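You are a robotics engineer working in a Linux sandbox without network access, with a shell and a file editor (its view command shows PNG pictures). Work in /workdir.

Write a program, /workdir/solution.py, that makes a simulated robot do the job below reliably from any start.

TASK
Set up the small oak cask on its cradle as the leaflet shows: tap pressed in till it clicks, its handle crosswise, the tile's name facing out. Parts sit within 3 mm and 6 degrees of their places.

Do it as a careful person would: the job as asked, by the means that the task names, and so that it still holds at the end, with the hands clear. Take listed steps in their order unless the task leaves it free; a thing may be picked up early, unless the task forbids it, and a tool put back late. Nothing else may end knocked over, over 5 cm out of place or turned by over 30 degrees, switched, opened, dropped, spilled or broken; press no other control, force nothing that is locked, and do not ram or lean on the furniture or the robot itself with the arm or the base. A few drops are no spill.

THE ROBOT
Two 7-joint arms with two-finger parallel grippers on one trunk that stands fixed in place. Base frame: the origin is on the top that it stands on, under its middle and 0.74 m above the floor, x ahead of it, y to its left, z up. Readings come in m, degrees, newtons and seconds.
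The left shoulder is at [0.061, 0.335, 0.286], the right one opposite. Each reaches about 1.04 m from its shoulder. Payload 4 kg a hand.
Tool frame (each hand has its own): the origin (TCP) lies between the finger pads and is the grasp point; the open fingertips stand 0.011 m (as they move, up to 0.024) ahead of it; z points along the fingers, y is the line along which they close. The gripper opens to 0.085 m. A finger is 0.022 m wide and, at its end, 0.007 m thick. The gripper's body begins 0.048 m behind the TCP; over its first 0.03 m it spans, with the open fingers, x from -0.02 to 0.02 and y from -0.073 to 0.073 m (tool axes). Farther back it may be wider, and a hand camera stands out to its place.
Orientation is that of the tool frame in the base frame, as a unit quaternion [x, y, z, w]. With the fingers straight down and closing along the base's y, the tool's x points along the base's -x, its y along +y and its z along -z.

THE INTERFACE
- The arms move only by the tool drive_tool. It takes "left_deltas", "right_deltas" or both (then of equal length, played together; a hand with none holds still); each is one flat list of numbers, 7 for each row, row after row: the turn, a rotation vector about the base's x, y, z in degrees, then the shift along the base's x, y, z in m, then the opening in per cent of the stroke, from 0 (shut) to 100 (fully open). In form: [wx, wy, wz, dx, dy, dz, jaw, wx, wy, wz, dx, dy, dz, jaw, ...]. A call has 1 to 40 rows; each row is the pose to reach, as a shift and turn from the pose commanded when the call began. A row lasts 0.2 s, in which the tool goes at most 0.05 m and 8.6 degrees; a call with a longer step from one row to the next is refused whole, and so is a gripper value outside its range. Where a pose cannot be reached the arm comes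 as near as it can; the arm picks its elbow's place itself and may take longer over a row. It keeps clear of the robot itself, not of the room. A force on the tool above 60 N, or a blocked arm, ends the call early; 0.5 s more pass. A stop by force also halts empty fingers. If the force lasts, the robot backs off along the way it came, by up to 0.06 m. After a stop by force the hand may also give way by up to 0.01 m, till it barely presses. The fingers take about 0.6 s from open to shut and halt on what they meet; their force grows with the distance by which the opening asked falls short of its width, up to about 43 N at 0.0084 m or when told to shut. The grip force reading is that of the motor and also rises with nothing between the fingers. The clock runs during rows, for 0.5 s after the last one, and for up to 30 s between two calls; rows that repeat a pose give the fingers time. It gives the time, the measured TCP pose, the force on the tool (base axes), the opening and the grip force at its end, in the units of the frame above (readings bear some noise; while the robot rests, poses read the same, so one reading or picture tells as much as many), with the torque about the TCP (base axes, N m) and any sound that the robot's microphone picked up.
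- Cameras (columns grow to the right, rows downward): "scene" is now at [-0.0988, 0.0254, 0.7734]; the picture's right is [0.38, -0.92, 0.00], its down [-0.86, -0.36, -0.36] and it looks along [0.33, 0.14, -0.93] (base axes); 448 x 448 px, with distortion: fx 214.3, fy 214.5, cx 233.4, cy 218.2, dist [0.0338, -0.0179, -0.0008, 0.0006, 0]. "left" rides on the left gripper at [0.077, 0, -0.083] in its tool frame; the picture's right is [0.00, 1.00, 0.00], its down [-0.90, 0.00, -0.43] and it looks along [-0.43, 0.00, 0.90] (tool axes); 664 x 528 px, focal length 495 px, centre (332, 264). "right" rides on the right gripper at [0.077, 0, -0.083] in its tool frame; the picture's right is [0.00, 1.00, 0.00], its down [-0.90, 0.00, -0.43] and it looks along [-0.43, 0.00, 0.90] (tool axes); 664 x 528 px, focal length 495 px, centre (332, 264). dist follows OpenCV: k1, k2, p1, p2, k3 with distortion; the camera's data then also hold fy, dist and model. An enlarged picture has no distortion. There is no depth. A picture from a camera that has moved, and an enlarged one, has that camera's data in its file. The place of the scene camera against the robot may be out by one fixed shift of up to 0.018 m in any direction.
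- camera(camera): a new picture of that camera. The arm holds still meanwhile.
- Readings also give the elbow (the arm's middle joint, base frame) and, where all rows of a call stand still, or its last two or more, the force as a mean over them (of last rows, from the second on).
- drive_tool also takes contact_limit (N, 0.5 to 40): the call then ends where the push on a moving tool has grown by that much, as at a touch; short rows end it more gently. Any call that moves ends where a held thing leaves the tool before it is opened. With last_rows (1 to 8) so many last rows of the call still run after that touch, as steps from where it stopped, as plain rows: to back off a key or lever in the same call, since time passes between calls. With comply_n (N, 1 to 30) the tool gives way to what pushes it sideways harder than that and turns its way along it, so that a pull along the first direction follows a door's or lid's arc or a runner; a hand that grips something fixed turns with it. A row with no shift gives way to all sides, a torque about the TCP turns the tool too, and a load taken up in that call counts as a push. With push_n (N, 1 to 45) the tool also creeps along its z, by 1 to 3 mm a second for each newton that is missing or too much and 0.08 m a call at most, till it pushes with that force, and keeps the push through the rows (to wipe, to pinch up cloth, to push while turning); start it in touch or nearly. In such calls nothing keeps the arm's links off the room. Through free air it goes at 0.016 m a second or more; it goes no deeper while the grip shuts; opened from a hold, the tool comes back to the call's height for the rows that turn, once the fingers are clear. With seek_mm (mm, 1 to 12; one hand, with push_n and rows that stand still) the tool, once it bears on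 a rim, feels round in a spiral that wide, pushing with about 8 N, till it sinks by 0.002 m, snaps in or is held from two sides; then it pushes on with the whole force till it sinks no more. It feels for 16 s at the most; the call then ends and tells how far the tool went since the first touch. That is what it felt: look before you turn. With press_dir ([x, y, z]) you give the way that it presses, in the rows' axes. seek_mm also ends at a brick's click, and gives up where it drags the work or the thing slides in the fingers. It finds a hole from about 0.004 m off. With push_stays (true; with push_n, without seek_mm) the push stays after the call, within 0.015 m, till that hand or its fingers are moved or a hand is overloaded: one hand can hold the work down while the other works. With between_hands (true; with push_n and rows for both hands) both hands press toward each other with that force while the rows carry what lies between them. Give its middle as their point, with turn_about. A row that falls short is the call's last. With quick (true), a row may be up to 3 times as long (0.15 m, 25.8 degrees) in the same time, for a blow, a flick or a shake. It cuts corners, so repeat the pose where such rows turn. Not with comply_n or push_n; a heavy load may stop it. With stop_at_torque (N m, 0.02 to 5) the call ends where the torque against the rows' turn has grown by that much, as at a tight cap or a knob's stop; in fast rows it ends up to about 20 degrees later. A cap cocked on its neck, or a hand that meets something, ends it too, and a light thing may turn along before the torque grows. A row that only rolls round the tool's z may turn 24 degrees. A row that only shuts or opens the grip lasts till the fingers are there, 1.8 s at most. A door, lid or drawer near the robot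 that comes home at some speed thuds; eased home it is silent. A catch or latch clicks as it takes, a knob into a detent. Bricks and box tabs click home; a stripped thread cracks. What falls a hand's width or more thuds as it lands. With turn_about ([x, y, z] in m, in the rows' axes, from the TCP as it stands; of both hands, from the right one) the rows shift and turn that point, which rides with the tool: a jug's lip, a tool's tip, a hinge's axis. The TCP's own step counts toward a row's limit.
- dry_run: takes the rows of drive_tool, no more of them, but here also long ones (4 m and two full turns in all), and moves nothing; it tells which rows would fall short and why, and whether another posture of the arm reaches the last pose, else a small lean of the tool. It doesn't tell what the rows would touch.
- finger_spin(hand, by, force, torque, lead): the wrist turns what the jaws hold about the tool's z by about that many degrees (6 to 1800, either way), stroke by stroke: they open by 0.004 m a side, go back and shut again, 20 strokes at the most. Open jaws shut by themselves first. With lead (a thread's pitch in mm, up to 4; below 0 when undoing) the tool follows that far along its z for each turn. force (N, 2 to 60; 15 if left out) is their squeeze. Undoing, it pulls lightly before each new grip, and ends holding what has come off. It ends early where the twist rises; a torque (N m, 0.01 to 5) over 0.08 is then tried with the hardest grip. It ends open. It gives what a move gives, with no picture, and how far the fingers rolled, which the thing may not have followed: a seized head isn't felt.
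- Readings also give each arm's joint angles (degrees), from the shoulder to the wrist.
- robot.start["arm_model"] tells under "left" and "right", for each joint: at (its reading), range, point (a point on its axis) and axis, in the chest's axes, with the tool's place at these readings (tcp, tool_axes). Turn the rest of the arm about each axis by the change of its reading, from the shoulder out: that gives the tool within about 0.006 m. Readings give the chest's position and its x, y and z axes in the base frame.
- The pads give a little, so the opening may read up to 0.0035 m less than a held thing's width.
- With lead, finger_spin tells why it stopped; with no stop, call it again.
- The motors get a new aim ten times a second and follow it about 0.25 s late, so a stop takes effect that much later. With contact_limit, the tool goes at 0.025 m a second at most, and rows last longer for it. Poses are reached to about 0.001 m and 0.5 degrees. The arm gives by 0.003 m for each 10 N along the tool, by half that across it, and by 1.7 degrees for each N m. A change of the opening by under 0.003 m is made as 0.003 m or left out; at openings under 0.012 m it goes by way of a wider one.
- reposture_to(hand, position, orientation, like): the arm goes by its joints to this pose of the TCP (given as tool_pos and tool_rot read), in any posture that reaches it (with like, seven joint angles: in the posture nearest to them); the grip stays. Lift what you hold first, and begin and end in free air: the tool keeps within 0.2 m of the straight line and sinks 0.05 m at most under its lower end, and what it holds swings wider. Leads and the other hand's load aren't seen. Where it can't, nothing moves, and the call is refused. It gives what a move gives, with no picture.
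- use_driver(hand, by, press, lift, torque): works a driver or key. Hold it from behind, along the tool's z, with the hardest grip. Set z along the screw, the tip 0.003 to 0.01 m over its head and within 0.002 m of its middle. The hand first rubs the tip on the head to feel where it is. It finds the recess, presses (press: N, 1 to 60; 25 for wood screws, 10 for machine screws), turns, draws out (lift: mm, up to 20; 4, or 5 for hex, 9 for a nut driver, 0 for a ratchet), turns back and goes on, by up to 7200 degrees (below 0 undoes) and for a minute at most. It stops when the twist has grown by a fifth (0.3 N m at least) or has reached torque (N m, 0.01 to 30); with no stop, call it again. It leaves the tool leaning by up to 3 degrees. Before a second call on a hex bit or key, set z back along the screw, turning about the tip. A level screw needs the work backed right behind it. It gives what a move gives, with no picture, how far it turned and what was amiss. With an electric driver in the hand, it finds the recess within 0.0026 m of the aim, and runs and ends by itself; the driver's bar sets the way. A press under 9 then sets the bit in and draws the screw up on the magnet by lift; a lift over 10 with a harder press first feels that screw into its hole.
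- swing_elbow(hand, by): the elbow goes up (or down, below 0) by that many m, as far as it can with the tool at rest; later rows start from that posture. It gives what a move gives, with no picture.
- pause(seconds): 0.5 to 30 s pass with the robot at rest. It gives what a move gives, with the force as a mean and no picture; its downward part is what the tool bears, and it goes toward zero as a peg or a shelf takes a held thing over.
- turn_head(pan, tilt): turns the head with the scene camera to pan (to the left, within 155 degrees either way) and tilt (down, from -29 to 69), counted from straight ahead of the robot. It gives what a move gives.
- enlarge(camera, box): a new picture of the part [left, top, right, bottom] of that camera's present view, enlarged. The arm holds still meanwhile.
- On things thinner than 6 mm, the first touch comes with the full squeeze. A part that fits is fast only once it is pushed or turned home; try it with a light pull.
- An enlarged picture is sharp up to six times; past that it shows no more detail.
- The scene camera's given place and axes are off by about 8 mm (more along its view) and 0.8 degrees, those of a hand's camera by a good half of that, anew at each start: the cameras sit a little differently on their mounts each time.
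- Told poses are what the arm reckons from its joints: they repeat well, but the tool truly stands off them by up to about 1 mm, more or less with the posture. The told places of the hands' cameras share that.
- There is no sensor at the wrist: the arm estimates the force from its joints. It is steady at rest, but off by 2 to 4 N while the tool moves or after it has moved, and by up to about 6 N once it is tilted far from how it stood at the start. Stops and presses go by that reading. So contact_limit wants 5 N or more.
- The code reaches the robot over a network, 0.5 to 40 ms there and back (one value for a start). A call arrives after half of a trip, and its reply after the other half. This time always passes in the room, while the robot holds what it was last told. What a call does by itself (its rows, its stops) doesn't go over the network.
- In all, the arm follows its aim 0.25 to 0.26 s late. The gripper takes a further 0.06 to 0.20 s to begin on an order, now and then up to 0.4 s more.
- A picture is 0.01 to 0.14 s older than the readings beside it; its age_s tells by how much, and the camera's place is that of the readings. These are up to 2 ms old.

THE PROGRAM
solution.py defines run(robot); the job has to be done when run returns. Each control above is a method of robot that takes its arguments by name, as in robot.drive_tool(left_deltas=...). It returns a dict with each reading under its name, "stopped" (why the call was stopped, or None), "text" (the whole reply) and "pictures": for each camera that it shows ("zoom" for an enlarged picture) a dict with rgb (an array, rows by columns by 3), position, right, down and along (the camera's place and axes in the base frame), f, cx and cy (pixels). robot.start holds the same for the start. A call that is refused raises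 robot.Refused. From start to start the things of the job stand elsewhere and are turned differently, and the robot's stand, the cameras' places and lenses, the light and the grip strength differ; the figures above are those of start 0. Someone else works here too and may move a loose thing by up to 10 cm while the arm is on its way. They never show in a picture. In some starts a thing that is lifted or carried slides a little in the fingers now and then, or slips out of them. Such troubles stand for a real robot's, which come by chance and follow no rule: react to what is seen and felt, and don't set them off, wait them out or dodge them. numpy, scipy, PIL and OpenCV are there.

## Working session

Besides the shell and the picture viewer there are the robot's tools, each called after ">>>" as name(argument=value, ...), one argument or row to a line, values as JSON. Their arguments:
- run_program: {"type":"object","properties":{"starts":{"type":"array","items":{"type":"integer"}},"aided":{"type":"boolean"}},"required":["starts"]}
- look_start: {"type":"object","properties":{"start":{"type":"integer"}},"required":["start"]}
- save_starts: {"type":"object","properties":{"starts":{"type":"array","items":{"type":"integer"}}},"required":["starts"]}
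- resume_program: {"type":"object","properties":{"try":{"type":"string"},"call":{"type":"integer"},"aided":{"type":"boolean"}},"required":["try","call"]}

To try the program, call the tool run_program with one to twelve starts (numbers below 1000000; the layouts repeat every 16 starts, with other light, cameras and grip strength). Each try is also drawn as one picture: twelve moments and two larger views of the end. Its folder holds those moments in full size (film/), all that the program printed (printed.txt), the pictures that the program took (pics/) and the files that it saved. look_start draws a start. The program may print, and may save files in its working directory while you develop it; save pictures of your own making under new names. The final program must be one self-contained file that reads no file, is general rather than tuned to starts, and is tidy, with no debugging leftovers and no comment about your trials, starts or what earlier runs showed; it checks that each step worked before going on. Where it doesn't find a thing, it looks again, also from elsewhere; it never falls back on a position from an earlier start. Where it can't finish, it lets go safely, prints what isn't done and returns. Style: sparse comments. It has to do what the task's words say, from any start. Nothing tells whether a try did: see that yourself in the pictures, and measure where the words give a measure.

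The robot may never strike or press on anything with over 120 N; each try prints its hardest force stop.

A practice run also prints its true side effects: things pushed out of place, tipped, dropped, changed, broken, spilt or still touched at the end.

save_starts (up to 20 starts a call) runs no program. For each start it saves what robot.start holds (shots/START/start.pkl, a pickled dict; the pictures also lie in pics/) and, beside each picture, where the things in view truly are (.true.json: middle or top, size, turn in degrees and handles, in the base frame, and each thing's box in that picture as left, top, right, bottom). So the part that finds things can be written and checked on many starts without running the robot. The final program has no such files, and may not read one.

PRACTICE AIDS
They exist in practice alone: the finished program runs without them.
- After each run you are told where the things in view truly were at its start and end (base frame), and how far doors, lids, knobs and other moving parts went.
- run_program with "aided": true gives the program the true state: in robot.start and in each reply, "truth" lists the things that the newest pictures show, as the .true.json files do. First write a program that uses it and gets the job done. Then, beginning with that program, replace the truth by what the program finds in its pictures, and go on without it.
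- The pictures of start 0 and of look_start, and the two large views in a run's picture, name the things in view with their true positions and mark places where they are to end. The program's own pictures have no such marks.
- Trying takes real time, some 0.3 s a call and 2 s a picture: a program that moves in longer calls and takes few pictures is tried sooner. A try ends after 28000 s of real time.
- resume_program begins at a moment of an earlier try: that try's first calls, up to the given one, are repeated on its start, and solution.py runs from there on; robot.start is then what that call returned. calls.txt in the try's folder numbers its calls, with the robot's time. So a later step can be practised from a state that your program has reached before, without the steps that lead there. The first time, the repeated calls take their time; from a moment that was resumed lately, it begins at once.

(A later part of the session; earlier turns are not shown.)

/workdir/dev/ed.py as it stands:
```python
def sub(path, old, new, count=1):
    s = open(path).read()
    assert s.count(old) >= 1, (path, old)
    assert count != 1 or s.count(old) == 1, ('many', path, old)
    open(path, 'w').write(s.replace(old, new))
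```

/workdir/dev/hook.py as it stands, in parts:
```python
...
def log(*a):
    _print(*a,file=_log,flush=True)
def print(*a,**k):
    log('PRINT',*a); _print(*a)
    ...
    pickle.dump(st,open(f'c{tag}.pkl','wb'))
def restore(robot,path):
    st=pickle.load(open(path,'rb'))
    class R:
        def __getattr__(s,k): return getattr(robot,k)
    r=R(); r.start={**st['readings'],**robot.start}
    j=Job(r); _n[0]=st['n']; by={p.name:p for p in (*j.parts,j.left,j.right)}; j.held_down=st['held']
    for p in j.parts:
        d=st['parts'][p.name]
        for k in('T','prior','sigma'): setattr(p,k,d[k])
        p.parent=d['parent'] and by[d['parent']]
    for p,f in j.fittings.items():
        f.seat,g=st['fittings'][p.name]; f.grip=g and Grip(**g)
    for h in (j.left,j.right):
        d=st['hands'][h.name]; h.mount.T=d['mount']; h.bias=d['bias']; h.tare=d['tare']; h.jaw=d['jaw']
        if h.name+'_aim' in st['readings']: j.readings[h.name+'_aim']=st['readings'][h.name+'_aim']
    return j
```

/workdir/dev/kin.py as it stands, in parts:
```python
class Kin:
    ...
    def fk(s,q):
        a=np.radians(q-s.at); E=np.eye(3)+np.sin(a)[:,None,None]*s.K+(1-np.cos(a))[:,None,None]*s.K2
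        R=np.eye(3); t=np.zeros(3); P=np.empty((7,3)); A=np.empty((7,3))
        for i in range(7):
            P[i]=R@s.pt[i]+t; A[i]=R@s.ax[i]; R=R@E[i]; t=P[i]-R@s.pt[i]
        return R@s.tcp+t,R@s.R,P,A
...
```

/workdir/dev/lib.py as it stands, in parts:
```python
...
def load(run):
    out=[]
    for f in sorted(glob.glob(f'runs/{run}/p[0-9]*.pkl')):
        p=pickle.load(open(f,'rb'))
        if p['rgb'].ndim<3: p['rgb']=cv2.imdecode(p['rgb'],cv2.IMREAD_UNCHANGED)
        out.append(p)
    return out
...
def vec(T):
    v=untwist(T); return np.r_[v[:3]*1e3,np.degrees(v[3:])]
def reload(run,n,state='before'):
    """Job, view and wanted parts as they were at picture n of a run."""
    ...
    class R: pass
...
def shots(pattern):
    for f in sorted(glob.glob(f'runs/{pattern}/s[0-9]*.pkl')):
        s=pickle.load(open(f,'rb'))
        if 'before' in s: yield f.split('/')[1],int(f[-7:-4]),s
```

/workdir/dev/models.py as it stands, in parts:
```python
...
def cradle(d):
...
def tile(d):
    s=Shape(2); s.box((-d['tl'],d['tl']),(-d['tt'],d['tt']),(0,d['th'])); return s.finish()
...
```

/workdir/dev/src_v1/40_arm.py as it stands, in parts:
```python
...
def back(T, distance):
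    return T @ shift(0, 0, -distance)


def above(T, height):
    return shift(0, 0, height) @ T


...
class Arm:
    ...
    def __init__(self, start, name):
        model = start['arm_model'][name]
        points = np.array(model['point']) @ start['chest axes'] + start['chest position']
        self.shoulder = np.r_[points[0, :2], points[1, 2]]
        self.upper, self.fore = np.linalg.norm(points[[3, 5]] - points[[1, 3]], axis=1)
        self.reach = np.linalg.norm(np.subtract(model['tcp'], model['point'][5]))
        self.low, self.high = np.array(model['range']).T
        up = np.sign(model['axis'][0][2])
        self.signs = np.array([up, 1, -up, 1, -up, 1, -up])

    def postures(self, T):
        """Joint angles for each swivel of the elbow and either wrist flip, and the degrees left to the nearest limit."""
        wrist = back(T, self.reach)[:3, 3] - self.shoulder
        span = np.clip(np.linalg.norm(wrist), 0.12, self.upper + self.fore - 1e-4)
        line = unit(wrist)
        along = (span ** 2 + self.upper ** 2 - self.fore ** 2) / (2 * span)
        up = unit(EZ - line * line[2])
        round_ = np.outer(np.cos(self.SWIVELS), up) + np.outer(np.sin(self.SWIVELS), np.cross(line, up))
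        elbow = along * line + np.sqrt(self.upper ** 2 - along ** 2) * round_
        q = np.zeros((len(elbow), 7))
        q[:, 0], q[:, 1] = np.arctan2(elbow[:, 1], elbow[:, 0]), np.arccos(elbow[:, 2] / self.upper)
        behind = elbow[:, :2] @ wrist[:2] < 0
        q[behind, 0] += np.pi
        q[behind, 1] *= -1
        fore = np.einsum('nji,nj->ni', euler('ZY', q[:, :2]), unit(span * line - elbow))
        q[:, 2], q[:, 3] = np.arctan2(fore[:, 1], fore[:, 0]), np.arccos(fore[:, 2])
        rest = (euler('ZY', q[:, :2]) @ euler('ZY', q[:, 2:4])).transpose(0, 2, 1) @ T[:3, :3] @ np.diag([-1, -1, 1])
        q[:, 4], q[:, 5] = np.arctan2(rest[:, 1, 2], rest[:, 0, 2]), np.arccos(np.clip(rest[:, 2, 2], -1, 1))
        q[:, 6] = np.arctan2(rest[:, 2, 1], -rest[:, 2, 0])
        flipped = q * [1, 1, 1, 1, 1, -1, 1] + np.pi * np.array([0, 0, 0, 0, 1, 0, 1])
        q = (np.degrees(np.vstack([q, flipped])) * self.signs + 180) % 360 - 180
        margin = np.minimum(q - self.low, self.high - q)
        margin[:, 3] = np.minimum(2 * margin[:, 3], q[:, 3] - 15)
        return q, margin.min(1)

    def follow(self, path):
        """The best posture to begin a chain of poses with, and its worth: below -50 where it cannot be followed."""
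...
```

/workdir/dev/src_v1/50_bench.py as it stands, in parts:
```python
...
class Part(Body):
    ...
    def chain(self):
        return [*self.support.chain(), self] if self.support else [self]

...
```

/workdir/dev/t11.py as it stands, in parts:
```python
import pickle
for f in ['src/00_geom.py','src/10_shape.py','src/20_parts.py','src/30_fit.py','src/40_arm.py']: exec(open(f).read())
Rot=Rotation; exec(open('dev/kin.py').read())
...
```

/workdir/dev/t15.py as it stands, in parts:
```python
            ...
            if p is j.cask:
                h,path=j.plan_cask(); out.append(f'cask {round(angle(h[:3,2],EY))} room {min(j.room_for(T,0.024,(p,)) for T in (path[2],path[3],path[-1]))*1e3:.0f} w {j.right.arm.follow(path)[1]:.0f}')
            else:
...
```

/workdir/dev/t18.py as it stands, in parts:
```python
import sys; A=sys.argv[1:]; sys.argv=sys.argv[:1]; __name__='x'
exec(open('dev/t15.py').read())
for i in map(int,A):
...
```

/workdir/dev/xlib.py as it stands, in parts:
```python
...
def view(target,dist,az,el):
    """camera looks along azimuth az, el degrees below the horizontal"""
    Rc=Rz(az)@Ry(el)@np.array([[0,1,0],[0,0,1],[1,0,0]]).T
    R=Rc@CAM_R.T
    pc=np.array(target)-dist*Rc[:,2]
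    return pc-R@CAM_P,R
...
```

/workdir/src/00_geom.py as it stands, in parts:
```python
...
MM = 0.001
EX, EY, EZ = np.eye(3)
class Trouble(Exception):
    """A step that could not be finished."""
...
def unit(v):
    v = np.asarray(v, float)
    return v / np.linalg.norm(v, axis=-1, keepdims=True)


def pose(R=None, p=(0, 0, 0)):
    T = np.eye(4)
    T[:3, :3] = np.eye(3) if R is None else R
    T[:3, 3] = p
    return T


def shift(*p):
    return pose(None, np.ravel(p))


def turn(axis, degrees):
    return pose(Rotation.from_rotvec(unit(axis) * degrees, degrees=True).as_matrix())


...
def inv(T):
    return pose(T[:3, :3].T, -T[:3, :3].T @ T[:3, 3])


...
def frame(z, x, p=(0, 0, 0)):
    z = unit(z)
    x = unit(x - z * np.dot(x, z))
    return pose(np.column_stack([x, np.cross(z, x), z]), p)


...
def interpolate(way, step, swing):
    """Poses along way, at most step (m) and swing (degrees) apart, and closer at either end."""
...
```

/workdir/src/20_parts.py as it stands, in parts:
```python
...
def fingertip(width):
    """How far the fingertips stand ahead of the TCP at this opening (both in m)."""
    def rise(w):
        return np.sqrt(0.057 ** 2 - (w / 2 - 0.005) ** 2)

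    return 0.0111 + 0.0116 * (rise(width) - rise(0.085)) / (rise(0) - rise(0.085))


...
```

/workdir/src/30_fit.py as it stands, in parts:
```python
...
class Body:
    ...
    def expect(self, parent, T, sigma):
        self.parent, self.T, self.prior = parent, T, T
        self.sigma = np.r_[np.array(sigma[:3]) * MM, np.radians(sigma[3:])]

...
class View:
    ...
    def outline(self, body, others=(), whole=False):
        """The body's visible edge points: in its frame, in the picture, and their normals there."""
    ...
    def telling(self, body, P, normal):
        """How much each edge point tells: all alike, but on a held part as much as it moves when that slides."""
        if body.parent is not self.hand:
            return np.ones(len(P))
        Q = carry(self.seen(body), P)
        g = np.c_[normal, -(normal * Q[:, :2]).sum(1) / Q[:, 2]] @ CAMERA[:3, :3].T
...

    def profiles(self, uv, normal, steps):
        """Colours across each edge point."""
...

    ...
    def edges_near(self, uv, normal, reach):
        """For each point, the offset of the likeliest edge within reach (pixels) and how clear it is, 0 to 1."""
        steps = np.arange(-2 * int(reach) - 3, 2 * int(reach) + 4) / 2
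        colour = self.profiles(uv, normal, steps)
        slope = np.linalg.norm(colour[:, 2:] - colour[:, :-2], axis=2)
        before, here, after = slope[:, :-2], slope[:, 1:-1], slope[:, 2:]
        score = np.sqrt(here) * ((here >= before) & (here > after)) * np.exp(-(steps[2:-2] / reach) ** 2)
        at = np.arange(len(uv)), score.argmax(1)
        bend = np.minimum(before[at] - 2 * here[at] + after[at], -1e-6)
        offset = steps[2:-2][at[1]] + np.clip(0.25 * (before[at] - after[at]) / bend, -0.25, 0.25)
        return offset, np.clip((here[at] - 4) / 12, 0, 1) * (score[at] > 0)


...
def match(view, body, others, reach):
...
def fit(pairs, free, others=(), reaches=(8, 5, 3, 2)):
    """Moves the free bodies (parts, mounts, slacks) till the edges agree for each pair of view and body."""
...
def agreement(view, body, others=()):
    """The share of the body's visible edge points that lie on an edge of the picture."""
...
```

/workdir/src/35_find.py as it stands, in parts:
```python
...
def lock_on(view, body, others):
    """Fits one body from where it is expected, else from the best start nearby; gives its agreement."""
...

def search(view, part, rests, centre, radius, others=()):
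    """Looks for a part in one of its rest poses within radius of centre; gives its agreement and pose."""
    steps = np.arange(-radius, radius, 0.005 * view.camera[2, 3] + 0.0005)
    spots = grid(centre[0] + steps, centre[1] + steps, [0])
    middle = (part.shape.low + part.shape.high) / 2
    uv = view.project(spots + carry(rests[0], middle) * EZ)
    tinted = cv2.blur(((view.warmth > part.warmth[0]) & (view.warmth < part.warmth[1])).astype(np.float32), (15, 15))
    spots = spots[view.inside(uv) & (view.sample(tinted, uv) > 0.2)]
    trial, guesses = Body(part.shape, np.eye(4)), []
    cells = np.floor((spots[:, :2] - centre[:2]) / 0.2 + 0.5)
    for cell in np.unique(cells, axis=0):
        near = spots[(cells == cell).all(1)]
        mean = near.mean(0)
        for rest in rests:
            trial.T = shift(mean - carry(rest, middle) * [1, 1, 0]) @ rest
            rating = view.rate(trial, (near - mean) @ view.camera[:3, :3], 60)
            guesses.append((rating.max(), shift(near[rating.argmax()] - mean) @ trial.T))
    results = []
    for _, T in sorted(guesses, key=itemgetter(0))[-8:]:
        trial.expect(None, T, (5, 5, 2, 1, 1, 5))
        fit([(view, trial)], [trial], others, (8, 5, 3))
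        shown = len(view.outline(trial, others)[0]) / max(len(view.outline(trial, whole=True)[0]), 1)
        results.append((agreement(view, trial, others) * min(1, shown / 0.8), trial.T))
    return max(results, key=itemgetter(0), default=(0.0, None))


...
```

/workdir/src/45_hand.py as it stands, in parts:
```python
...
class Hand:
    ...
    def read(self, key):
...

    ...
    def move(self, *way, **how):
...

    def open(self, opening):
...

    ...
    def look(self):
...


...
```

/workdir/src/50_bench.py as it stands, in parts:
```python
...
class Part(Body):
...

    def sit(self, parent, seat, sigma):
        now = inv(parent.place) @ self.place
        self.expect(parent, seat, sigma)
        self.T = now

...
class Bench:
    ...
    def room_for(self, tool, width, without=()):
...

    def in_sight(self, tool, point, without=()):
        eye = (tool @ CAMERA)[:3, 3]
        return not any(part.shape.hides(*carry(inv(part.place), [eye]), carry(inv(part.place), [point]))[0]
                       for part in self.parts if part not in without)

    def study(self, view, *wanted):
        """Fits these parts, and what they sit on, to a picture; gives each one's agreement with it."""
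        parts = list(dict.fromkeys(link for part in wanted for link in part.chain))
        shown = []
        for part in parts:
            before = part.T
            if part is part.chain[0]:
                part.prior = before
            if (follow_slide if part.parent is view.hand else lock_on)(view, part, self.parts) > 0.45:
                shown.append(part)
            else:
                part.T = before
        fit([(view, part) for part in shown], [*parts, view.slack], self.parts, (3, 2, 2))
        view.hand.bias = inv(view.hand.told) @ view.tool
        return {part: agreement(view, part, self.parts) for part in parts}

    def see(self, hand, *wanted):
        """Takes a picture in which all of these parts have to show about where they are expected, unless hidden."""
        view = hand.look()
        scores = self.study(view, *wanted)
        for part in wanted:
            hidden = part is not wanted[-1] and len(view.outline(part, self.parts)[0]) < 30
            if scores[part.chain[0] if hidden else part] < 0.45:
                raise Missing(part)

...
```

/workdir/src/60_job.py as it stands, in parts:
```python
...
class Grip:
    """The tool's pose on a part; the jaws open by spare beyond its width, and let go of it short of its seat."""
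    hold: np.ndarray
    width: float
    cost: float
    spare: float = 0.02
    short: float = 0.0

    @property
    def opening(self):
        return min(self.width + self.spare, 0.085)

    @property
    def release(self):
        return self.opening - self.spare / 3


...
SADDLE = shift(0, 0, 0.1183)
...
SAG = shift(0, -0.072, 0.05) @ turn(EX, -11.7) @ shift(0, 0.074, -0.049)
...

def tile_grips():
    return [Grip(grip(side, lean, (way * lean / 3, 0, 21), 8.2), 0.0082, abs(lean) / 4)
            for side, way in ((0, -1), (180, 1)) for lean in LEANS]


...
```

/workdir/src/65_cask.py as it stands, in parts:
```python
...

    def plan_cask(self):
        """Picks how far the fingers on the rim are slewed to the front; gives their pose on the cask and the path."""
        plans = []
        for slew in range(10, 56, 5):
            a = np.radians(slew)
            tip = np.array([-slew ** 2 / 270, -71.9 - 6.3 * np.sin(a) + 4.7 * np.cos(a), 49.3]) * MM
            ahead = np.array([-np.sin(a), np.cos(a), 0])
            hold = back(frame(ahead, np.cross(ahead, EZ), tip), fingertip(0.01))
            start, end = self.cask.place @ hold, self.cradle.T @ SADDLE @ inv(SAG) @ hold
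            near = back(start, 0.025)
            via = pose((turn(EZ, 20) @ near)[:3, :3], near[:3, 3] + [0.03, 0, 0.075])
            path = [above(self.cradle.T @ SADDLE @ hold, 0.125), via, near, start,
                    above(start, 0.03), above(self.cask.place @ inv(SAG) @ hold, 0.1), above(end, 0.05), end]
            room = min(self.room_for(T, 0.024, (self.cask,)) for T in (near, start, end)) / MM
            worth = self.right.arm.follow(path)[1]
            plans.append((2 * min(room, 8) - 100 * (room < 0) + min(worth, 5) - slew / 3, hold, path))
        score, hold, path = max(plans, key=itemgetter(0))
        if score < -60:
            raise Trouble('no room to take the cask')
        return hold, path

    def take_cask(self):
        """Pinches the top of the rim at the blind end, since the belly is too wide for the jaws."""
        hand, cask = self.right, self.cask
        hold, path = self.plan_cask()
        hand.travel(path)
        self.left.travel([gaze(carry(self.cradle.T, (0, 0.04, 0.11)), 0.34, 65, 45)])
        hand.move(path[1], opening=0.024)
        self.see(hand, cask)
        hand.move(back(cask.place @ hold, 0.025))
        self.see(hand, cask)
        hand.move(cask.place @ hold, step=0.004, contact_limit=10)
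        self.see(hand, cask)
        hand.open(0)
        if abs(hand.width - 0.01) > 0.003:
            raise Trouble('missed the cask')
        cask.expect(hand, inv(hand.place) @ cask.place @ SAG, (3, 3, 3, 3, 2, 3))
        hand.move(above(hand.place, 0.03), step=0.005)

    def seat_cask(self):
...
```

View /workdir/dev/m.png

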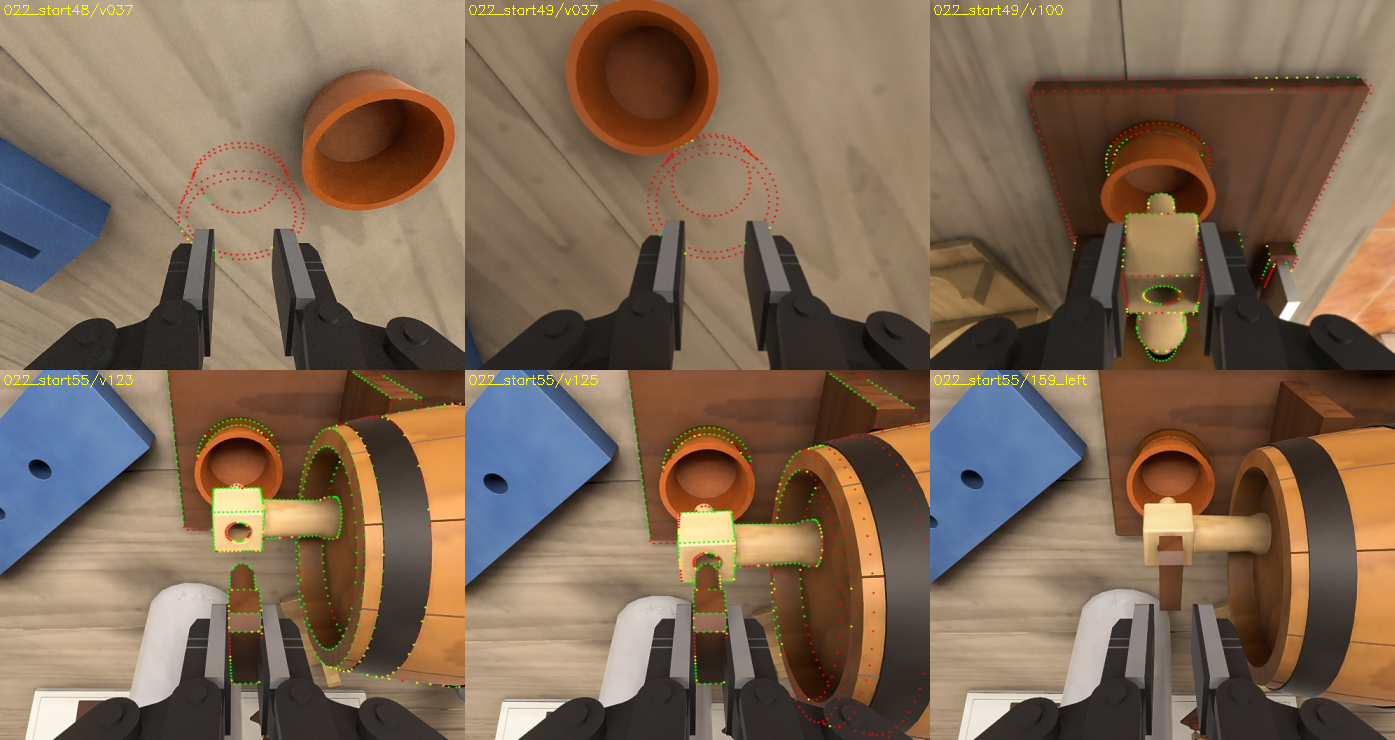

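```bash
cd /workdir && grep -E "^  12[4-9] " runs/022_start55/log.txt | sed 's/.*J \[/[/' | cut -c1-330; grep -l "leant" runs/02*/log.txt; cat dev/kin.py; cat > /tmp/a.py <<'EOF'
exec(open('dev/lib.py').read())
j,v,w=reload('022_start49',100)
print([p.name for p in w], vec(v.mount.T))
for n in (98,100):
  for sig in ((0.6,.6,.6,.12,.12,.12),(3,3,3,.6,.6,.6)):
    j,v,w=reload('022_start49',n); v.slack.expect(None,np.eye(4),sig)
    T0=j.cradle.T
    fit([(v,j.cradle),(v,j.cask),(v,j.cup)],[j.cradle,v.slack],j.parts,(8,5,3,2))
    print(n,sig[0],vec(inv(T0)@j.cradle.T),vec(v.slack.T),[round(agreement(v,p,j.parts),2) for p in (j.cradle,j.cask,j.cup,v.fingers)])
EOF
python3 /tmp/a.py; grep -m1 -B1 -A1 "^\[" runs/022_start49/log.txt | cut -c1-200
```

```text
[-108  -40  -82  131  147  -73 -131]  the left forearm leant on something, up to 10 N
[-109  -39  -83  132  147  -71 -133]  the left forearm leant on something, up to 23 N
[-110  -39  -85  132  146  -70 -131]  the left forearm leant on something, up to 12 N
[-110  -39  -85  133  145  -70 -131]  the left forearm leant on something, up to 32 N | hardest press of base, trunk or arm so far: 32 N
[-110  -39  -85  132  145  -70 -131] STOP stopped in row 1 (right hand): the force on the tool passed its limit at 68 N (the readings are from after the stop) (hand on the other arm); the comm the left forearm leant on something, up to 48 N | hardest press of base, trunk or arm so far: 47 N | stops so far: 1, the hardest at 68 N
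runs/022_start55/log.txt
class Kin:
    def __init__(s,start,h):
        m=start['arm_model'][h]
        C=np.array(start['chest axes']).T; o=np.array(start['chest position'])
        s.at=np.array(m['at']); s.lo,s.hi=np.array(m['range']).T
        s.pt=np.array(m['point'])@C.T+o; s.ax=np.array(m['axis'])@C.T; s.ax/=np.linalg.norm(s.ax,axis=1)[:,None]
        s.tcp=C@m['tcp']+o; s.R=Rot.from_matrix(C@np.array(m['tool_axes']).T).as_matrix()
        s.K=np.array([np.cross(np.eye(3),a) for a in s.ax]); s.K2=s.K@s.K
    def fk(s,q):
        a=np.radians(q-s.at); E=np.eye(3)+np.sin(a)[:,None,None]*s.K+(1-np.cos(a))[:,None,None]*s.K2
        R=np.eye(3); t=np.zeros(3); P=np.empty((7,3)); A=np.empty((7,3))
        for i in range(7):
            P[i]=R@s.pt[i]+t; A[i]=R@s.ax[i]; R=R@E[i]; t=P[i]-R@s.pt[i]
        return R@s.tcp+t,R@s.R,P,A
    def ik(s,p,R,q,margin=3,it=60):
        q=np.array(q,float)
        for _ in range(it):
            t,Q,P,A=s.fk(q)
            e=np.r_[p-t,0.3*Rot.from_matrix(R@Q.T).as_rotvec()]
            if np.linalg.norm(e)<2e-4: return q
            J=np.vstack([np.cross(A,t-P).T,0.3*A.T])
            for _ in range(2):
                d=np.degrees(J.T@np.linalg.solve(J@J.T+1e-4*np.eye(6),e))
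                d*=min(1,20/np.abs(d).max())
                out=((q+d>s.hi-margin)&(q>s.hi-margin-.1))|((q+d<s.lo+margin)&(q<s.lo+margin+.1))
                if not out.any(): break
                J[:,out]=0
            q=np.clip(q+d,s.lo+margin,s.hi-margin)
        return None
['cask', 'tap'] [-0.94  2.68  5.68  0.3   0.63  0.35]
98 0.6 [-1.08 -1.06 -0.   -0.01  0.02 -0.31] [ 0.    0.39 -0.46 -0.09  0.06  0.06] [np.float64(0.58), np.float64(0.64), np.float64(0.48), np.float64(0.04)]
98 3 [-1.22 -0.87  0.   -0.    0.   -0.11] [ 0.09  0.05 -1.75 -0.22 -0.17 -0.15] [np.float64(0.6), np.float64(0.57), np.float64(0.48), np.float64(0.04)]
100 0.6 [ 0.08  0.06 -0.01 -0.02 -0.02  0.11] [ 0.08  0.79 -0.81 -0.06 -0.04 -0.05] [np.float64(0.48), np.float64(0.18), np.float64(0.8), np.float64(0.0)]
100 3 [ 0.71  0.47  0.   -0.01 -0.01  0.38] [ 0.69  1.57 -1.96  0.19 -0.19 -0.33] [np.float64(0.51), np.float64(0.24), np.float64(0.8), np.float64(0.0)]
  14 repos r [324.3 107.  304.6] F [0.4, -1.0, 0.3] [0.1, -2.2, 0.6] w 85.1 g 0.0 J [ 62  27   1  72   5  80 -72]  
[-0.94  2.68  5.68  0.3   0.63  0.35] [-5.98  2.88  3.89  0.06 -0.24 -0.25]
== fit_part tile 15
```

View /workdir/runs/022_start55/film/11_268s.png

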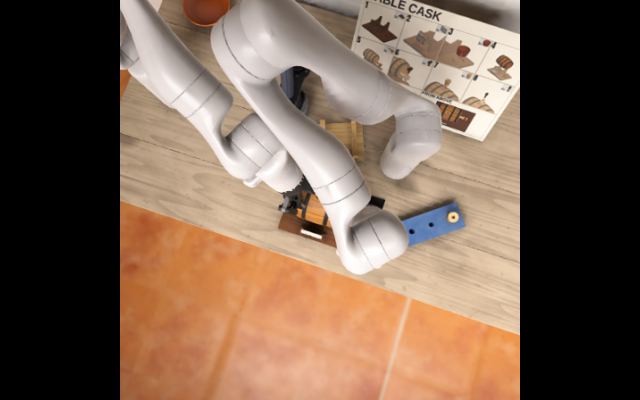

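```bash
cd /workdir && nproc && cat > dev/t20.py <<'EOF'
exec(open('dev/lib.py').read())
import re
Rot=Rotation
exec(open('dev/kin.py').read())
st=pickle.load(open('shots/0/start.pkl','rb')); K={h[0]:Kin(st,h) for h in ('left','right')}
def seg(P): return np.vstack([np.linspace(P[a],P[b],8) for a,b in ((1,3),(3,5),(5,7))])
pole=np.linspace([-0.02,0,0.1],[-0.1,0.025,0.8],15)
for f in sorted(glob.glob(f'runs/{sys.argv[1]}/log.txt')):
    now={}; ey={'l':9,'r':-9}; dmin=(9,0); pm={'l':9,'r':9}
    for l in open(f):
        m=re.match(r'\s+(\d+) (drive|repos) ([lr]) .* J \[([^]]*)\]',l)
        if not m: continue
        h=m.group(3); t,R,P,A=K[h].fk(np.array(m.group(4).split(),float)); P=np.vstack([P,t-0.1*R[:,2]]); now[h]=seg(P)
        ey[h]=min(ey[h],P[3,1]) if h=='l' else max(ey[h],P[3,1])
        pm[h]=min(pm[h],np.linalg.norm(now[h][:,None]-pole,axis=2).min())
        if len(now)==2: dmin=min(dmin,(np.linalg.norm(now['l'][:,None]-now['r'],axis=2).min(),int(m.group(1))))
    n=int(f.split('start')[1].split('/')[0])
    print(n,n%16,'elbow y l %.2f r %.2f'%(ey['l'],ey['r']),'arms %.3f at %d'%dmin,'pole %.2f %.2f'%(pm['l'],pm['r']))
EOF
python3 dev/t20.py '02[02]*'
cat > dev/t21.py <<'EOF'
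exec(open('dev/lib.py').read())
from multiprocessing import Pool
def agree(view,body,others,mode):
    P,uv,normal=view.outline(body,others)
    if len(uv)<30: return np.nan
    reach=3; steps=np.arange(-2*int(reach)-3,2*int(reach)+4)/2
    colour=view.profiles(uv,normal,steps)
    slope=np.linalg.norm(colour[:,2:]-colour[:,:-2],axis=2)
    before,here,after=slope[:,:-2],slope[:,1:-1],slope[:,2:]
    score=np.sqrt(here)*((here>=before)&(here>after))*np.exp(-(steps[2:-2]/reach)**2)
    at=np.arange(len(uv)),score.argmax(1); off=steps[2:-2][at[1]]
    lum=colour[:,2:-2].mean(2)[at]
    g=1 if mode==0 else np.sqrt(110/(lum+10)) if mode==1 else np.maximum(1,110/(lum+20))
    clear=np.clip((here[at]*g-4)/12,0,1)*(score[at]>0)
    return np.average((np.abs(off)<1.3)&(clear>0.1),weights=view.telling(body,P,normal))
def one(a):
    run,n=a; j,v,w=reload(run,n,'after'); out=[]; rng=np.random.default_rng(n)
    for p in dict.fromkeys(l for q in w for l in q.chain):
        good=[agree(v,p,j.parts,m) for m in range(3)]; T=p.T
        p.T=T@shift(unit(rng.normal(size=3))*0.012)
        bad=[agree(v,p,j.parts,m) for m in range(3)]; p.T=T
        out.append((p.name+('*' if p.parent is v.hand else ''),*good,*bad))
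    return out
if __name__=='__main__':
    jobs=[(r,n) for r,n,s in shots('022*')]
    with Pool() as pool: res=sum(pool.map(one,jobs),[])
    for name in sorted({r[0] for r in res}):
        A=np.array([r[1:] for r in res if r[0]==name]); A=A[~np.isnan(A).any(1)]
        print(f'{name:12s}',len(A),'good p5',np.percentile(A[:,:3],5,0),'med',np.median(A[:,:3],0),'bad p95',np.percentile(A[:,3:],95,0))
EOF
time python3 dev/t21.py
```

```text
2
32 0 elbow y l 0.19 r 0.03 arms 0.173 at 133 pole 0.19 0.16
34 2 elbow y l 0.19 r 0.01 arms 0.106 at 98 pole 0.19 0.20
35 3 elbow y l 0.19 r 0.02 arms 0.201 at 135 pole 0.19 0.23
36 4 elbow y l 0.19 r 0.02 arms 0.167 at 144 pole 0.19 0.19
37 5 elbow y l 0.19 r -0.02 arms 0.223 at 136 pole 0.19 0.19
38 6 elbow y l 0.19 r -0.01 arms 0.188 at 136 pole 0.19 0.16
39 7 elbow y l 0.19 r 0.02 arms 0.173 at 50 pole 0.19 0.17
40 8 elbow y l 0.19 r 0.00 arms 0.262 at 50 pole 0.19 0.21
41 9 elbow y l 0.19 r -0.01 arms 0.236 at 43 pole 0.19 0.16
42 10 elbow y l 0.19 r 0.03 arms 0.189 at 134 pole 0.19 0.14
43 11 elbow y l 0.19 r 0.04 arms 0.167 at 145 pole 0.19 0.16
44 12 elbow y l 0.19 r -0.01 arms 0.158 at 132 pole 0.19 0.20
45 13 elbow y l 0.19 r -0.01 arms 0.181 at 136 pole 0.19 0.16
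46 14 elbow y l 0.19 r -0.01 arms 0.199 at 123 pole 0.19 0.17
47 15 elbow y l 0.19 r 0.04 arms 0.205 at 51 pole 0.19 0.13
48 0 elbow y l 0.19 r -0.01 arms 0.164 at 128 pole 0.19 0.16
49 1 elbow y l 0.19 r 0.02 arms 0.101 at 110 pole 0.19 0.21
50 2 elbow y l 0.19 r 0.02 arms 0.168 at 139 pole 0.19 0.14
55 7 elbow y l 0.06 r 0.01 arms 0.102 at 124 pole 0.19 0.17
56 8 elbow y l 0.19 r -0.01 arms 0.223 at 48 pole 0.19 0.20
bung         54 good p5 [0.83 0.83 0.83] med [0.9  0.89 0.9 ] bad p95 [0.28 0.26 0.28]
bung*        12 good p5 [0.71 0.72 0.73] med [0.77 0.76 0.79] bad p95 [0.2  0.2  0.22]
cask         226 good p5 [0.64 0.69 0.7 ] med [0.83 0.85 0.85] bad p95 [0.29 0.29 0.31]
cradle       255 good p5 [0.56 0.61 0.63] med [0.79 0.82 0.82] bad p95 [0.37 0.38 0.4 ]
cup          46 good p5 [0.84 0.88 0.88] med [0.92 0.94 0.94] bad p95 [0.32 0.37 0.38]
cup*         24 good p5 [0.84 0.87 0.88] med [0.9  0.92 0.93] bad p95 [0.13 0.16 0.18]
handle       34 good p5 [0.75 0.81 0.82] med [0.89 0.93 0.95] bad p95 [0.2  0.19 0.23]
handle*      16 good p5 [0.49 0.67 0.74] med [0.83 0.86 0.89] bad p95 [0.16 0.21 0.33]
tap          68 good p5 [0.73 0.74 0.73] med [0.83 0.83 0.83] bad p95 [0.24 0.24 0.26]
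tap holder   46 good p5 [0.89 0.89 0.89] med [0.99 0.99 0.99] bad p95 [0.25 0.27 0.29]
tap*         18 good p5 [0.64 0.64 0.65] med [0.73 0.73 0.74] bad p95 [0.16 0.2  0.22]
tile         42 good p5 [0.76 0.76 0.76] med [0.97 0.97 0.97] bad p95 [0.39 0.4  0.46]
tile holder  36 good p5 [0.76 0.76 0.76] med [0.98 0.98 0.98] bad p95 [0.19 0.25 0.25]
tile*        24 good p5 [0.77 0.77 0.77] med [0.85 0.84 0.86] bad p95 [0.31 0.35 0.42]
vent peg     30 good p5 [0.77 0.77 0.77] med [0.85 0.87 0.88] bad p95 [0.3  0.35 0.35]
vent peg*    11 good p5 [0.8  0.81 0.81] med [0.85 0.87 0.87] bad p95 [0.19 0.25 0.28]
real	0m28.547s
user	0m54.658s
sys	0m0.745s
```

```bash
cd /workdir && cat > /tmp/ed3.py <<'EOF'
exec(open('dev/ed.py').read())
sub('src/30_fit.py',"        return offset, np.clip((here[at] - 4) / 12, 0, 1) * (score[at] > 0)",
"        contrast = here[at] * np.sqrt(110 / (colour[:, 2:-2][at].mean(1) + 10))\n        return offset, np.clip((contrast - 4) / 12, 0, 1) * (score[at] > 0)")
EOF
python3 /tmp/ed3.py; cat dev/t19.py; python3 dev/t19.py '022*' | head -20; cat > /tmp/a.py <<'EOF'
exec(open('dev/lib.py').read())
for run,n,s in shots('02[02]*'):
    if s['after']['cask']['parent']=='right' and s['before']['cask']['parent']=='right':
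        print(run,n,vec(inv(s['before']['cask']['prior'])@s['after']['cask']['T']))
j,v,w=reload('022_start41',64,'after'); c=j.cask; T0=c.T
for sag in (0,-8,-16):
    c.T=T0@shift(0,-.072,.05)@turn(EX,sag)@shift(0,.072,-.05); c.prior=c.T
    t=time.time(); sc=lock_on(v,c,j.parts); print(sag,sc,vec(shift(0,.072,-.05)@inv(T0)@c.T@shift(0,-.072,.05)),time.time()-t)
EOF
python3 /tmp/a.py | awk 'NR%2==1 || NR>32'
```

```text
exec(open('dev/lib.py').read())
cur=None
for run,n,s in shots(sys.argv[1]):
    if run!=cur: print('\n'+run,end=': '); cur=run
    for w in s['wanted']:
        if s['before'][w]['parent'] in('left','right'):
            A,B=s['before'][w]['T'],s['after'][w]['T']; d=(B[:3,3]-A[:3,3])*1e3; a=apart(A,B)[1]
            if np.linalg.norm(d)>(4 if w=='cask' else 1.8) or a>3: print(w,n,d.round(0),round(a),end='; ')

022_start41: 
022_start42: 
022_start43: 
022_start44: 
022_start45: 
022_start46: 
022_start47: 
022_start48: 
022_start49: 
022_start50: bung 202 [ 2. -0. -1.] 2; 
022_start55: cask 64 [ 1.  4. -1.] 3; 
022_start56: 020_start32 64 [ 0.62  0.33 -0.39 -1.06 -0.15  0.32]
020_start34 66 [-0.46 -1.02 -0.97 -1.63 -1.36  0.36]
020_start35 65 [ 1.87 -2.6  -1.28 -1.78 -1.43 -0.02]
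020_start36 64 [-1.1  -0.93  0.75 -0.94 -0.91  0.71]
020_start37 65 [ 0.38  0.62  1.57  0.06 -0.22  0.02]
020_start38 65 [ 0.57 -1.   -1.1  -1.06 -0.62  0.25]
022_start41 64 [0. 0. 0. 0. 0. 0.]
022_start42 66 [-0.33 -1.27 -1.26 -1.54 -1.14  0.26]
022_start43 66 [-1.91  0.4   0.86 -0.18 -0.24 -0.05]
022_start44 66 [-0.1  -0.51  1.14 -0.74 -0.27  0.1 ]
022_start45 66 [-0.69  0.15  1.36  0.01 -0.09 -0.07]
022_start46 66 [-0.09  0.73  0.9  -0.23  0.35 -0.08]
022_start48 72 [ 1.54  1.03  1.92  0.07 -0.28 -0.25]
022_start49 72 [-0.29 -0.21 -1.68 -1.28 -1.55  0.16]
022_start50 67 [ 1.01 -3.52 -2.   -2.29 -1.44 -0.08]
022_start55 66 [ 1.27 -0.37 -3.68 -4.59 -2.04  0.45]
-8 0.9114583333333334 [ -2.24   7.44   1.2  -11.57  -3.94   1.98] 0.16604208946228027
-16 0.41796200345423146 [ -2.35  -0.59  -1.75 -14.33  -0.42   0.02] 0.17486953735351562
```

```bash
cd /workdir && cat > dev/t22.py <<'EOF'
exec(open('dev/lib.py').read())
import re
for f in sorted(glob.glob(f'runs/{sys.argv[1]}/log.txt')):
    L=open(f).read().split('\n'); run=f.split('/')[1]
    try: i=[k for k,l in enumerate(L) if l.startswith('   slew')][0]
    except IndexError: continue
    rows=[re.match(r'\s+(\d+) drive r .*F \[.*\] \[(.*)\] w (\S+) g (\S+)',l) for l in L[i:i+45]]; rows=[m for m in rows if m]
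    k=[n for n,m in enumerate(rows) if float(m.group(3))<13]
    if len(k)<3: continue
    F=[eval(m.group(2)) for m in rows]; k0=k[0]
    sag=[vec(inv(s['before']['cask']['prior'])@s['after']['cask']['T']).round(1) for r,n,s in shots(run) if s['after']['cask']['parent']=='right']
    print(run,int(run.split('start')[1])%16,L[i].strip(),'g',rows[k0].group(4),'w',[rows[n].group(3) for n in k[:4]],'dFz %.1f'%(F[k0+1][2]-F[k0][2]),'rel %.1f'%(F[k[-1]+1][2]-F[k[2]][2] if k[-1]+1<len(F) else 0),sag[-1][3:] if sag else '')
EOF
python3 dev/t22.py '02[02]*'
```

```text
022_start41 9 slew 35 g 53.7 w ['9.9', '9.9', '9.3'] dFz -6.6 rel 0.0 [0. 0. 0.]
022_start42 10 slew 10 g 56.8 w ['9.9', '9.6', '9.9', '9.9'] dFz -7.4 rel 5.2 [-1.5 -1.1  0.3]
022_start43 11 slew 30 g 47.9 w ['10.0', '10.0', '10.0', '10.0'] dFz -6.1 rel 5.7 [-0.2 -0.2 -0. ]
022_start44 12 slew 30 g 48.8 w ['10.0', '10.0', '10.0', '10.0'] dFz -7.1 rel 6.3 [-0.7 -0.3  0.1]
022_start45 13 slew 30 g 58.3 w ['10.0', '10.0', '10.0', '10.0'] dFz -3.8 rel 6.0 [ 0.  -0.1 -0.1]
022_start46 14 slew 50 g 46.5 w ['10.4', '10.0', '10.0', '10.0'] dFz -7.0 rel 4.8 [-0.2  0.3 -0.1]
022_start48 0 slew 40 g 54.6 w ['9.9', '9.9', '9.9', '9.9'] dFz -7.5 rel 6.1 [ 0.1 -0.3 -0.3]
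022_start49 1 slew 10 g 59.5 w ['10.1', '10.1', '10.1', '10.1'] dFz -5.9 rel 5.3 [-1.3 -1.6  0.2]
022_start50 2 slew 10 g 42.9 w ['9.9', '9.9', '9.9', '9.9'] dFz -4.7 rel 4.6 [-2.3 -1.4 -0.1]
022_start55 7 slew 15 g 51.3 w ['9.9', '9.9', '9.2', '9.2'] dFz -5.3 rel 5.0 [-4.6 -2.   0.5]
```

```bash
cd /workdir && cat > /tmp/ed4.py <<'EOF'
exec(open('dev/ed.py').read())
A='src/40_arm.py'
sub(A,"        margin[:, 3] = np.minimum(2 * margin[:, 3], q[:, 3] - 15)\n        return q, margin.min(1)",
"""        margin[:, 3] = np.minimum(2 * margin[:, 3], q[:, 3] - 15)
        aside = self.inward + np.sign(self.shoulder[1]) * elbow[:, 1]
        return q, np.minimum(margin.min(1), np.tile(3 + 500 * aside, 2))""")
sub(A,"        up = np.sign(model['axis'][0][2])\n","        self.inward = 0.18 if name == 'left' else 0.4\n        up = np.sign(model['axis'][0][2])\n")
sub(A,'''"""Joint angles for each swivel of the elbow and either wrist flip, and the degrees left to the nearest limit."""''',
'''"""Joint angles for each swivel of the elbow and either wrist flip, and the degrees left to the nearest limit.

        An elbow that swings in toward the other arm counts as at a limit.
        """''')
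B='src/50_bench.py'
sub(B,"    def in_sight(self","""    def room_along(self, way, width, without=()):
        return min(self.room_for(T, width, without) for T in interpolate(way, 0.012, 6))

    def in_sight(self""")
C='src/65_cask.py'
s=open(C).read(); a=s.index("    def plan_cask"); b=s.index("    def take_cask")
s=s[:a]+'''    def plan_cask(self):
        """Picks how far the fingers on the rim are slewed to the front; gives their pose on the cask and the path."""
        cask, seat, plans = self.cask.place, self.cradle.T @ SADDLE, []

        def room(*way):
            return min(self.room_along(way, 0.024) / MM, 8)

        for slew in range(10, 56, 5):
            hold = rim_grip(slew)
            start, end = cask @ hold, seat @ inv(SAG) @ hold
            least, near = max(((room(T, start), T) for T in (cask @ shift(x, -0.024, 0) @ hold for x in (0, 0.008, -0.008))),
                              key=itemgetter(0))
            least = min(least, self.room_for(end, 0.01, (self.cask,)) / MM)
            for swing, out in ((0, 0), (8, 0.01), (0, -0.01), (20, 0.03)) * (least > 0):
                via = pose((turn(EZ, swing) @ near)[:3, :3], near[:3, 3] + [out, 0, 0.075])
                path = [above(seat @ hold, 0.125), via, near, start,
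                        above(start, 0.03), above(cask @ inv(SAG) @ hold, 0.1), above(end, 0.05), end]
                worth = self.right.arm.follow(path)[1]
                if worth > -50 and (clear := min(least, room(*path[:3]))) > 0:
                    plans.append((2 * clear + min(worth, 5) - abs(slew - 30) / 4, hold, path))
        if not plans:
            raise Trouble('no room to take the cask')
        return max(plans, key=itemgetter(0))[1:]

'''+s[b:]
s=s.replace("        hand.move(back(cask.place @ hold, 0.025))\n","        hand.move(cask.place @ hold @ inv(path[3]) @ path[2], step=0.02)\n")
open(C,'w').write(s)
sub('src/60_job.py',"def tile_grips():",'''def rim_grip(slew):
    """The tool's pose on the cask with the top of the blind end's rim between the pads, slew degrees off its axis."""
    a = np.radians(slew)
    tip = np.array([-slew ** 2 / 270, -71.9 - 6.3 * np.sin(a) + 4.7 * np.cos(a), 49.3]) * MM
    ahead = np.array([-np.sin(a), np.cos(a), 0])
    return back(frame(ahead, np.cross(ahead, EZ), tip), fingertip(0.01))


def tile_grips():''')
sub('dev/t15.py',"room {min(j.room_for(T,0.024,(p,)) for T in (path[2],path[3],path[-1]))*1e3:.0f}","room {j.room_along(path[:3],0.024)*1e3:.0f} {j.room_along(path[2:4],0.024)*1e3:.0f}")
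EOF
python3 /tmp/ed4.py; time python3 dev/t15.py $(seq 0 15) | sed -E 's/ tile.*(cask|!!no room to take the cask)/ cask/; s/ \| bung.*//'
```

```text
Traceback (most recent call last):
  File "/workdir/dev/t15.py", line 21, in <module>
    h,path=j.plan_cask(); out.append(f'cask {round(angle(h[:3,2],EY))} room {j.room_along(path[:3],0.024)*1e3:.0f} {j.room_along(path[2:4],0.024)*1e3:.0f} w {j.right.arm.follow(path)[1]:.0f}')
           ~~~~~~~~~~~^^
  File "<string>", line 1289, in plan_cask
TypeError: can't multiply sequence by non-int of type 'numpy.bool'

real	0m1.464s
user	0m1.516s
sys	0m0.100s
```

```bash
cd /workdir && python3 - <<'EOF'
exec(open('dev/ed.py').read())
sub('src/65_cask.py',"            for swing, out in ((0, 0), (8, 0.01), (0, -0.01), (20, 0.03)) * (least > 0):","            for swing, out in ((0, 0), (8, 0.01), (0, -0.01), (20, 0.03)) if least > 0 else ():")
EOF
time python3 dev/t15.py $(seq 0 15) | sed -E 's/ tile[^|]*\|[^|]*\|//; s/ \| bung.*//'
```

```text
0 cask 45 room 8 7 w 6 | tap 112>95 L25 R-15 1/21 5/4 w9 | ndle 17>-0 L15 15/21 21/2 w15
1 cask 30 room 27 7 w 11 | tap 110>90 L20 6/20 29/21 w15 | ndle 110>90 16/30 17/16 w15
2 cask 30 room 18 7 w 9 | tap 111>90 L20 6/20 29/21 w15 | ndle 111>90 16/30 17/16 w15
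3 cask 30 room 8 7 w 11 | tap -84>-90 L30 5/15 27/20 w12 | ndle 96>90 L15 14/30 17/30 w13
4 cask 30 room 30 7 w 11 | tap -73>-90 L30 5/15 27/20 w6 | ndle 107>90 16/30 17/16 w10
5 cask 35 room 14 7 w 10 | tap -61>-90 L35 4/11 28/26 w-2 | ndle 119>90 L30 11/26 17/29 w3
6 cask 30 room 28 7 w 6 | tap 61>90 L20 6/20 29/21 w0 | ndle 61>90 L10 15/30 17/26 w8
7 cask 30 room 8 7 w 12 | tap 132>95 L25 R-15 1/21 5/4 w9 | ndle 37>-0 L15 15/21 21/2 w14
8 cask 15 room 10 5 w 2 | tap 132>94 L21 R-15 2/22 7/1 w11 | ndle 128>90 L10 15/30 17/6 w4
9 cask 30 room 7 7 w 4 | tap 115>90 L15 7/23 29/17 w1 | ndle 115>90 16/30 17/16 w14
10 cask 30 room 18 7 w 11 | tap -55>-90 L40 3/6 29/29 w-2 | ndle -55>90 L15 14/30 17/30 w4
11 cask 30 room 12 7 w 4 | tap -71>-90 L30 5/15 27/20 w14 | ndle 109>90 16/30 17/16 w9
12 cask 30 room 18 7 w 10 | tap 59>90 L20 6/20 29/21 w0 | ndle 59>90 16/30 17/16 w9
13 cask 30 room 11 7 w 8 | tap 95>90 L15 7/23 29/17 w1 | ndle -85>-90 L10 15/30 17/26 w8
14 cask 50 room 9 7 w 5 | tap -69>-90 L30 5/15 27/20 w-0 | ndle 111>90 L15 14/30 17/30 w6
15 cask 55 room 7 7 w 3 | tap -110>-90 L30 5/15 27/20 w12 | ndle 70>90 16/30 17/16 w9
real	1m28.379s
user	1m27.824s
sys	0m0.098s
```

```bash
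cd /workdir && cat > /tmp/ed5.py <<'EOF'
exec(open('dev/ed.py').read())
sub('src/35_find.py',"def search(view",'''def follow_sag(view, body, others):
    """Fits a part that hangs from the other hand, and may have swung down about its own x; gives its agreement."""
    expected, results = body.T, []
    for degrees in range(0, -20, -6):
        body.T = body.prior = turn(expected[:3, 0], degrees) @ expected
        results.append((lock_on(view, body, others), body.T))
        if results[-1][0] > 0.75:
            break
    score, body.T = max(results, key=itemgetter(0))
    body.prior = body.T
    return score


def search(view''')
sub('src/50_bench.py',"""            if (follow_slide if part.parent is view.hand else lock_on)(view, part, self.parts) > 0.45:""",
"""            follow = follow_slide if part.parent is view.hand else follow_sag if part.held else lock_on
            if follow(view, part, self.parts) > 0.4:""")
sub('src/50_bench.py',"    def sit(self","""    @property
    def held(self):
        return isinstance(self.parent, Hand)

    def sit(self""")
sub('src/50_bench.py',"""            hidden = part is not wanted[-1] and len(view.outline(part, self.parts)[0]) < 30
            if scores[part.chain[0] if hidden else part] < 0.45:""","""            if max(scores[link] for link in (part.chain[-1:] if part is wanted[-1] else part.chain)) < 0.42:""")
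sub('src/50_bench.py',"""        view = hand.look()
        scores = self.study(view, *wanted)
        for part in wanted:""","""        scores = self.study(hand.look(), *wanted)
        for part in wanted:""")
sub('src/50_bench.py','all of these parts have to show about where they are expected, unless hidden."""','these parts have to show about where they are expected.\n\n        All but the last may be hidden, so long as what they sit on shows.\n        """')
sub('dev/hook.py',"def restore(robot,path):\n    st=pickle.load(open(path,'rb'))","""def restore(robot,path=None):
    if path is None:
        import glob
        def near(f):
            r=pickle.load(open(f,'rb'))['readings']
            return sum(np.abs(np.subtract(r[k],robot.start[k])).sum() for k in ('left_joint angles','right_joint angles'))+abs(r['time']-robot.start['time'])/10
        path=min(sorted(glob.glob('/workdir/runs/0[2-9]*/c[0-9]*.pkl')),key=near); print('restoring',path[14:],round(near(path),1))
    st=pickle.load(open(path,'rb'))""")
EOF
python3 /tmp/ed5.py; cat > dev/e14.py <<'EOF'

def run(robot):
    j=restore(robot)
    try: j.seat_cask()
    except Trouble as e: print(e); j.left.look()
EOF
python3 dev/build.py dev/hook.py dev/e14.py; for s in 41 55 47 56; do grep -h "== seat_cask" runs/022_start$s/log.txt | head -1; done
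```

```text
== seat_cask  51
== seat_cask  51
== seat_cask  52
== seat_cask  51
```

>>> resume_program(
  try="022_start41",
  call=51,
)

```text
start 41: the program ran to its end; ended at 142 s after 15 calls; force stops 0; side effects: wc cask is still touched; picture: runs/023_start41/film.png
truly, at the start (base frame, m): cask cradle middle [0.306, 0.153, 0.042], turned 90.0 degrees; name tile middle [0.113, -0.098, 0.034], turned 86.0 degrees; drip cup middle [0.36, -0.033, 0.015], turned 127.0 degrees; small oak cask middle [0.078, 0.158, 0.074], turned -178.0 degrees; tap handle middle [0.3, 0.492, 0.032], turned 115.0 degrees; vent peg middle [0.119, -0.024, 0.033], turned 86.0 degrees; wooden tap middle [0.334, 0.417, 0.028], turned -155.0 degrees; tap holder middle [0.308, 0.474, 0.012], turned 115.0 degrees; tile holder middle [0.115, -0.068, 0.012], turned 86.0 degrees; cask chock middle [0.078, 0.158, 0.02], turned 92.0 degrees
truly, at the end (base frame, m): cask cradle middle [0.306, 0.153, 0.042], turned 90.0 degrees; name tile middle [0.373, 0.12, 0.034], turned 90.0 degrees; drip cup middle [0.285, 0.236, 0.027], turned 131.0 degrees; small oak cask middle [0.287, 0.118, 0.123], turned -177.0 degrees; tap handle middle [0.3, 0.492, 0.032], turned 115.0 degrees; cask bung middle [0.277, 0.542, 0.031], turned 115.0 degrees; vent peg middle [0.119, -0.024, 0.033], turned 86.0 degrees; wooden tap middle [0.334, 0.417, 0.028], turned -155.0 degrees; tile holder middle [0.115, -0.068, 0.012], turned 86.0 degrees; cask chock middle [0.078, 0.156, 0.02], turned 92.0 degrees; tap holder middle [0.308, 0.474, 0.012], turned 115.0 degrees
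restoring 022_start41/c051.pkl 0.0
the right hand was stopped on its way
```

>>> resume_program(
  try="020_start39",
  call=51,
)

```text
start 39: the program ran to its end; ended at 149 s after 20 calls; force stops 0; side effects: none; picture: runs/024_start39/film.png
truly, at the start (base frame, m): cask cradle middle [0.256, 0.203, 0.042], turned 90.0 degrees; name tile middle [0.167, -0.083, 0.034], turned 89.0 degrees; drip cup middle [0.304, -0.044, 0.015], turned 69.0 degrees; small oak cask middle [0.053, 0.16, 0.074], turned -159.0 degrees; tap handle middle [0.198, 0.466, 0.032], turned 127.0 degrees; cask bung middle [0.165, 0.51, 0.031], turned 127.0 degrees; vent peg middle [0.169, -0.008, 0.033], turned 89.0 degrees; wooden tap middle [0.248, 0.401, 0.028], turned -143.0 degrees; tap holder middle [0.21, 0.45, 0.012], turned 127.0 degrees; tile holder middle [0.168, -0.053, 0.012], turned 89.0 degrees
truly, at the end (base frame, m): cask cradle middle [0.256, 0.203, 0.042], turned 90.0 degrees; name tile middle [0.323, 0.171, 0.034], turned 91.0 degrees; drip cup middle [0.235, 0.287, 0.027], turned 70.0 degrees; small oak cask middle [0.235, 0.171, 0.118], turned -180.0 degrees; tap handle middle [0.198, 0.466, 0.032], turned 127.0 degrees; cask bung middle [0.165, 0.51, 0.031], turned 127.0 degrees; wooden tap middle [0.248, 0.401, 0.028], turned -143.0 degrees; tile holder middle [0.168, -0.053, 0.012], turned 89.0 degrees; cask chock middle [0.053, 0.159, 0.02], turned 110.0 degrees; tap holder middle [0.21, 0.45, 0.012], turned 127.0 degrees
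restoring 020_start39/c051.pkl 0.0
```

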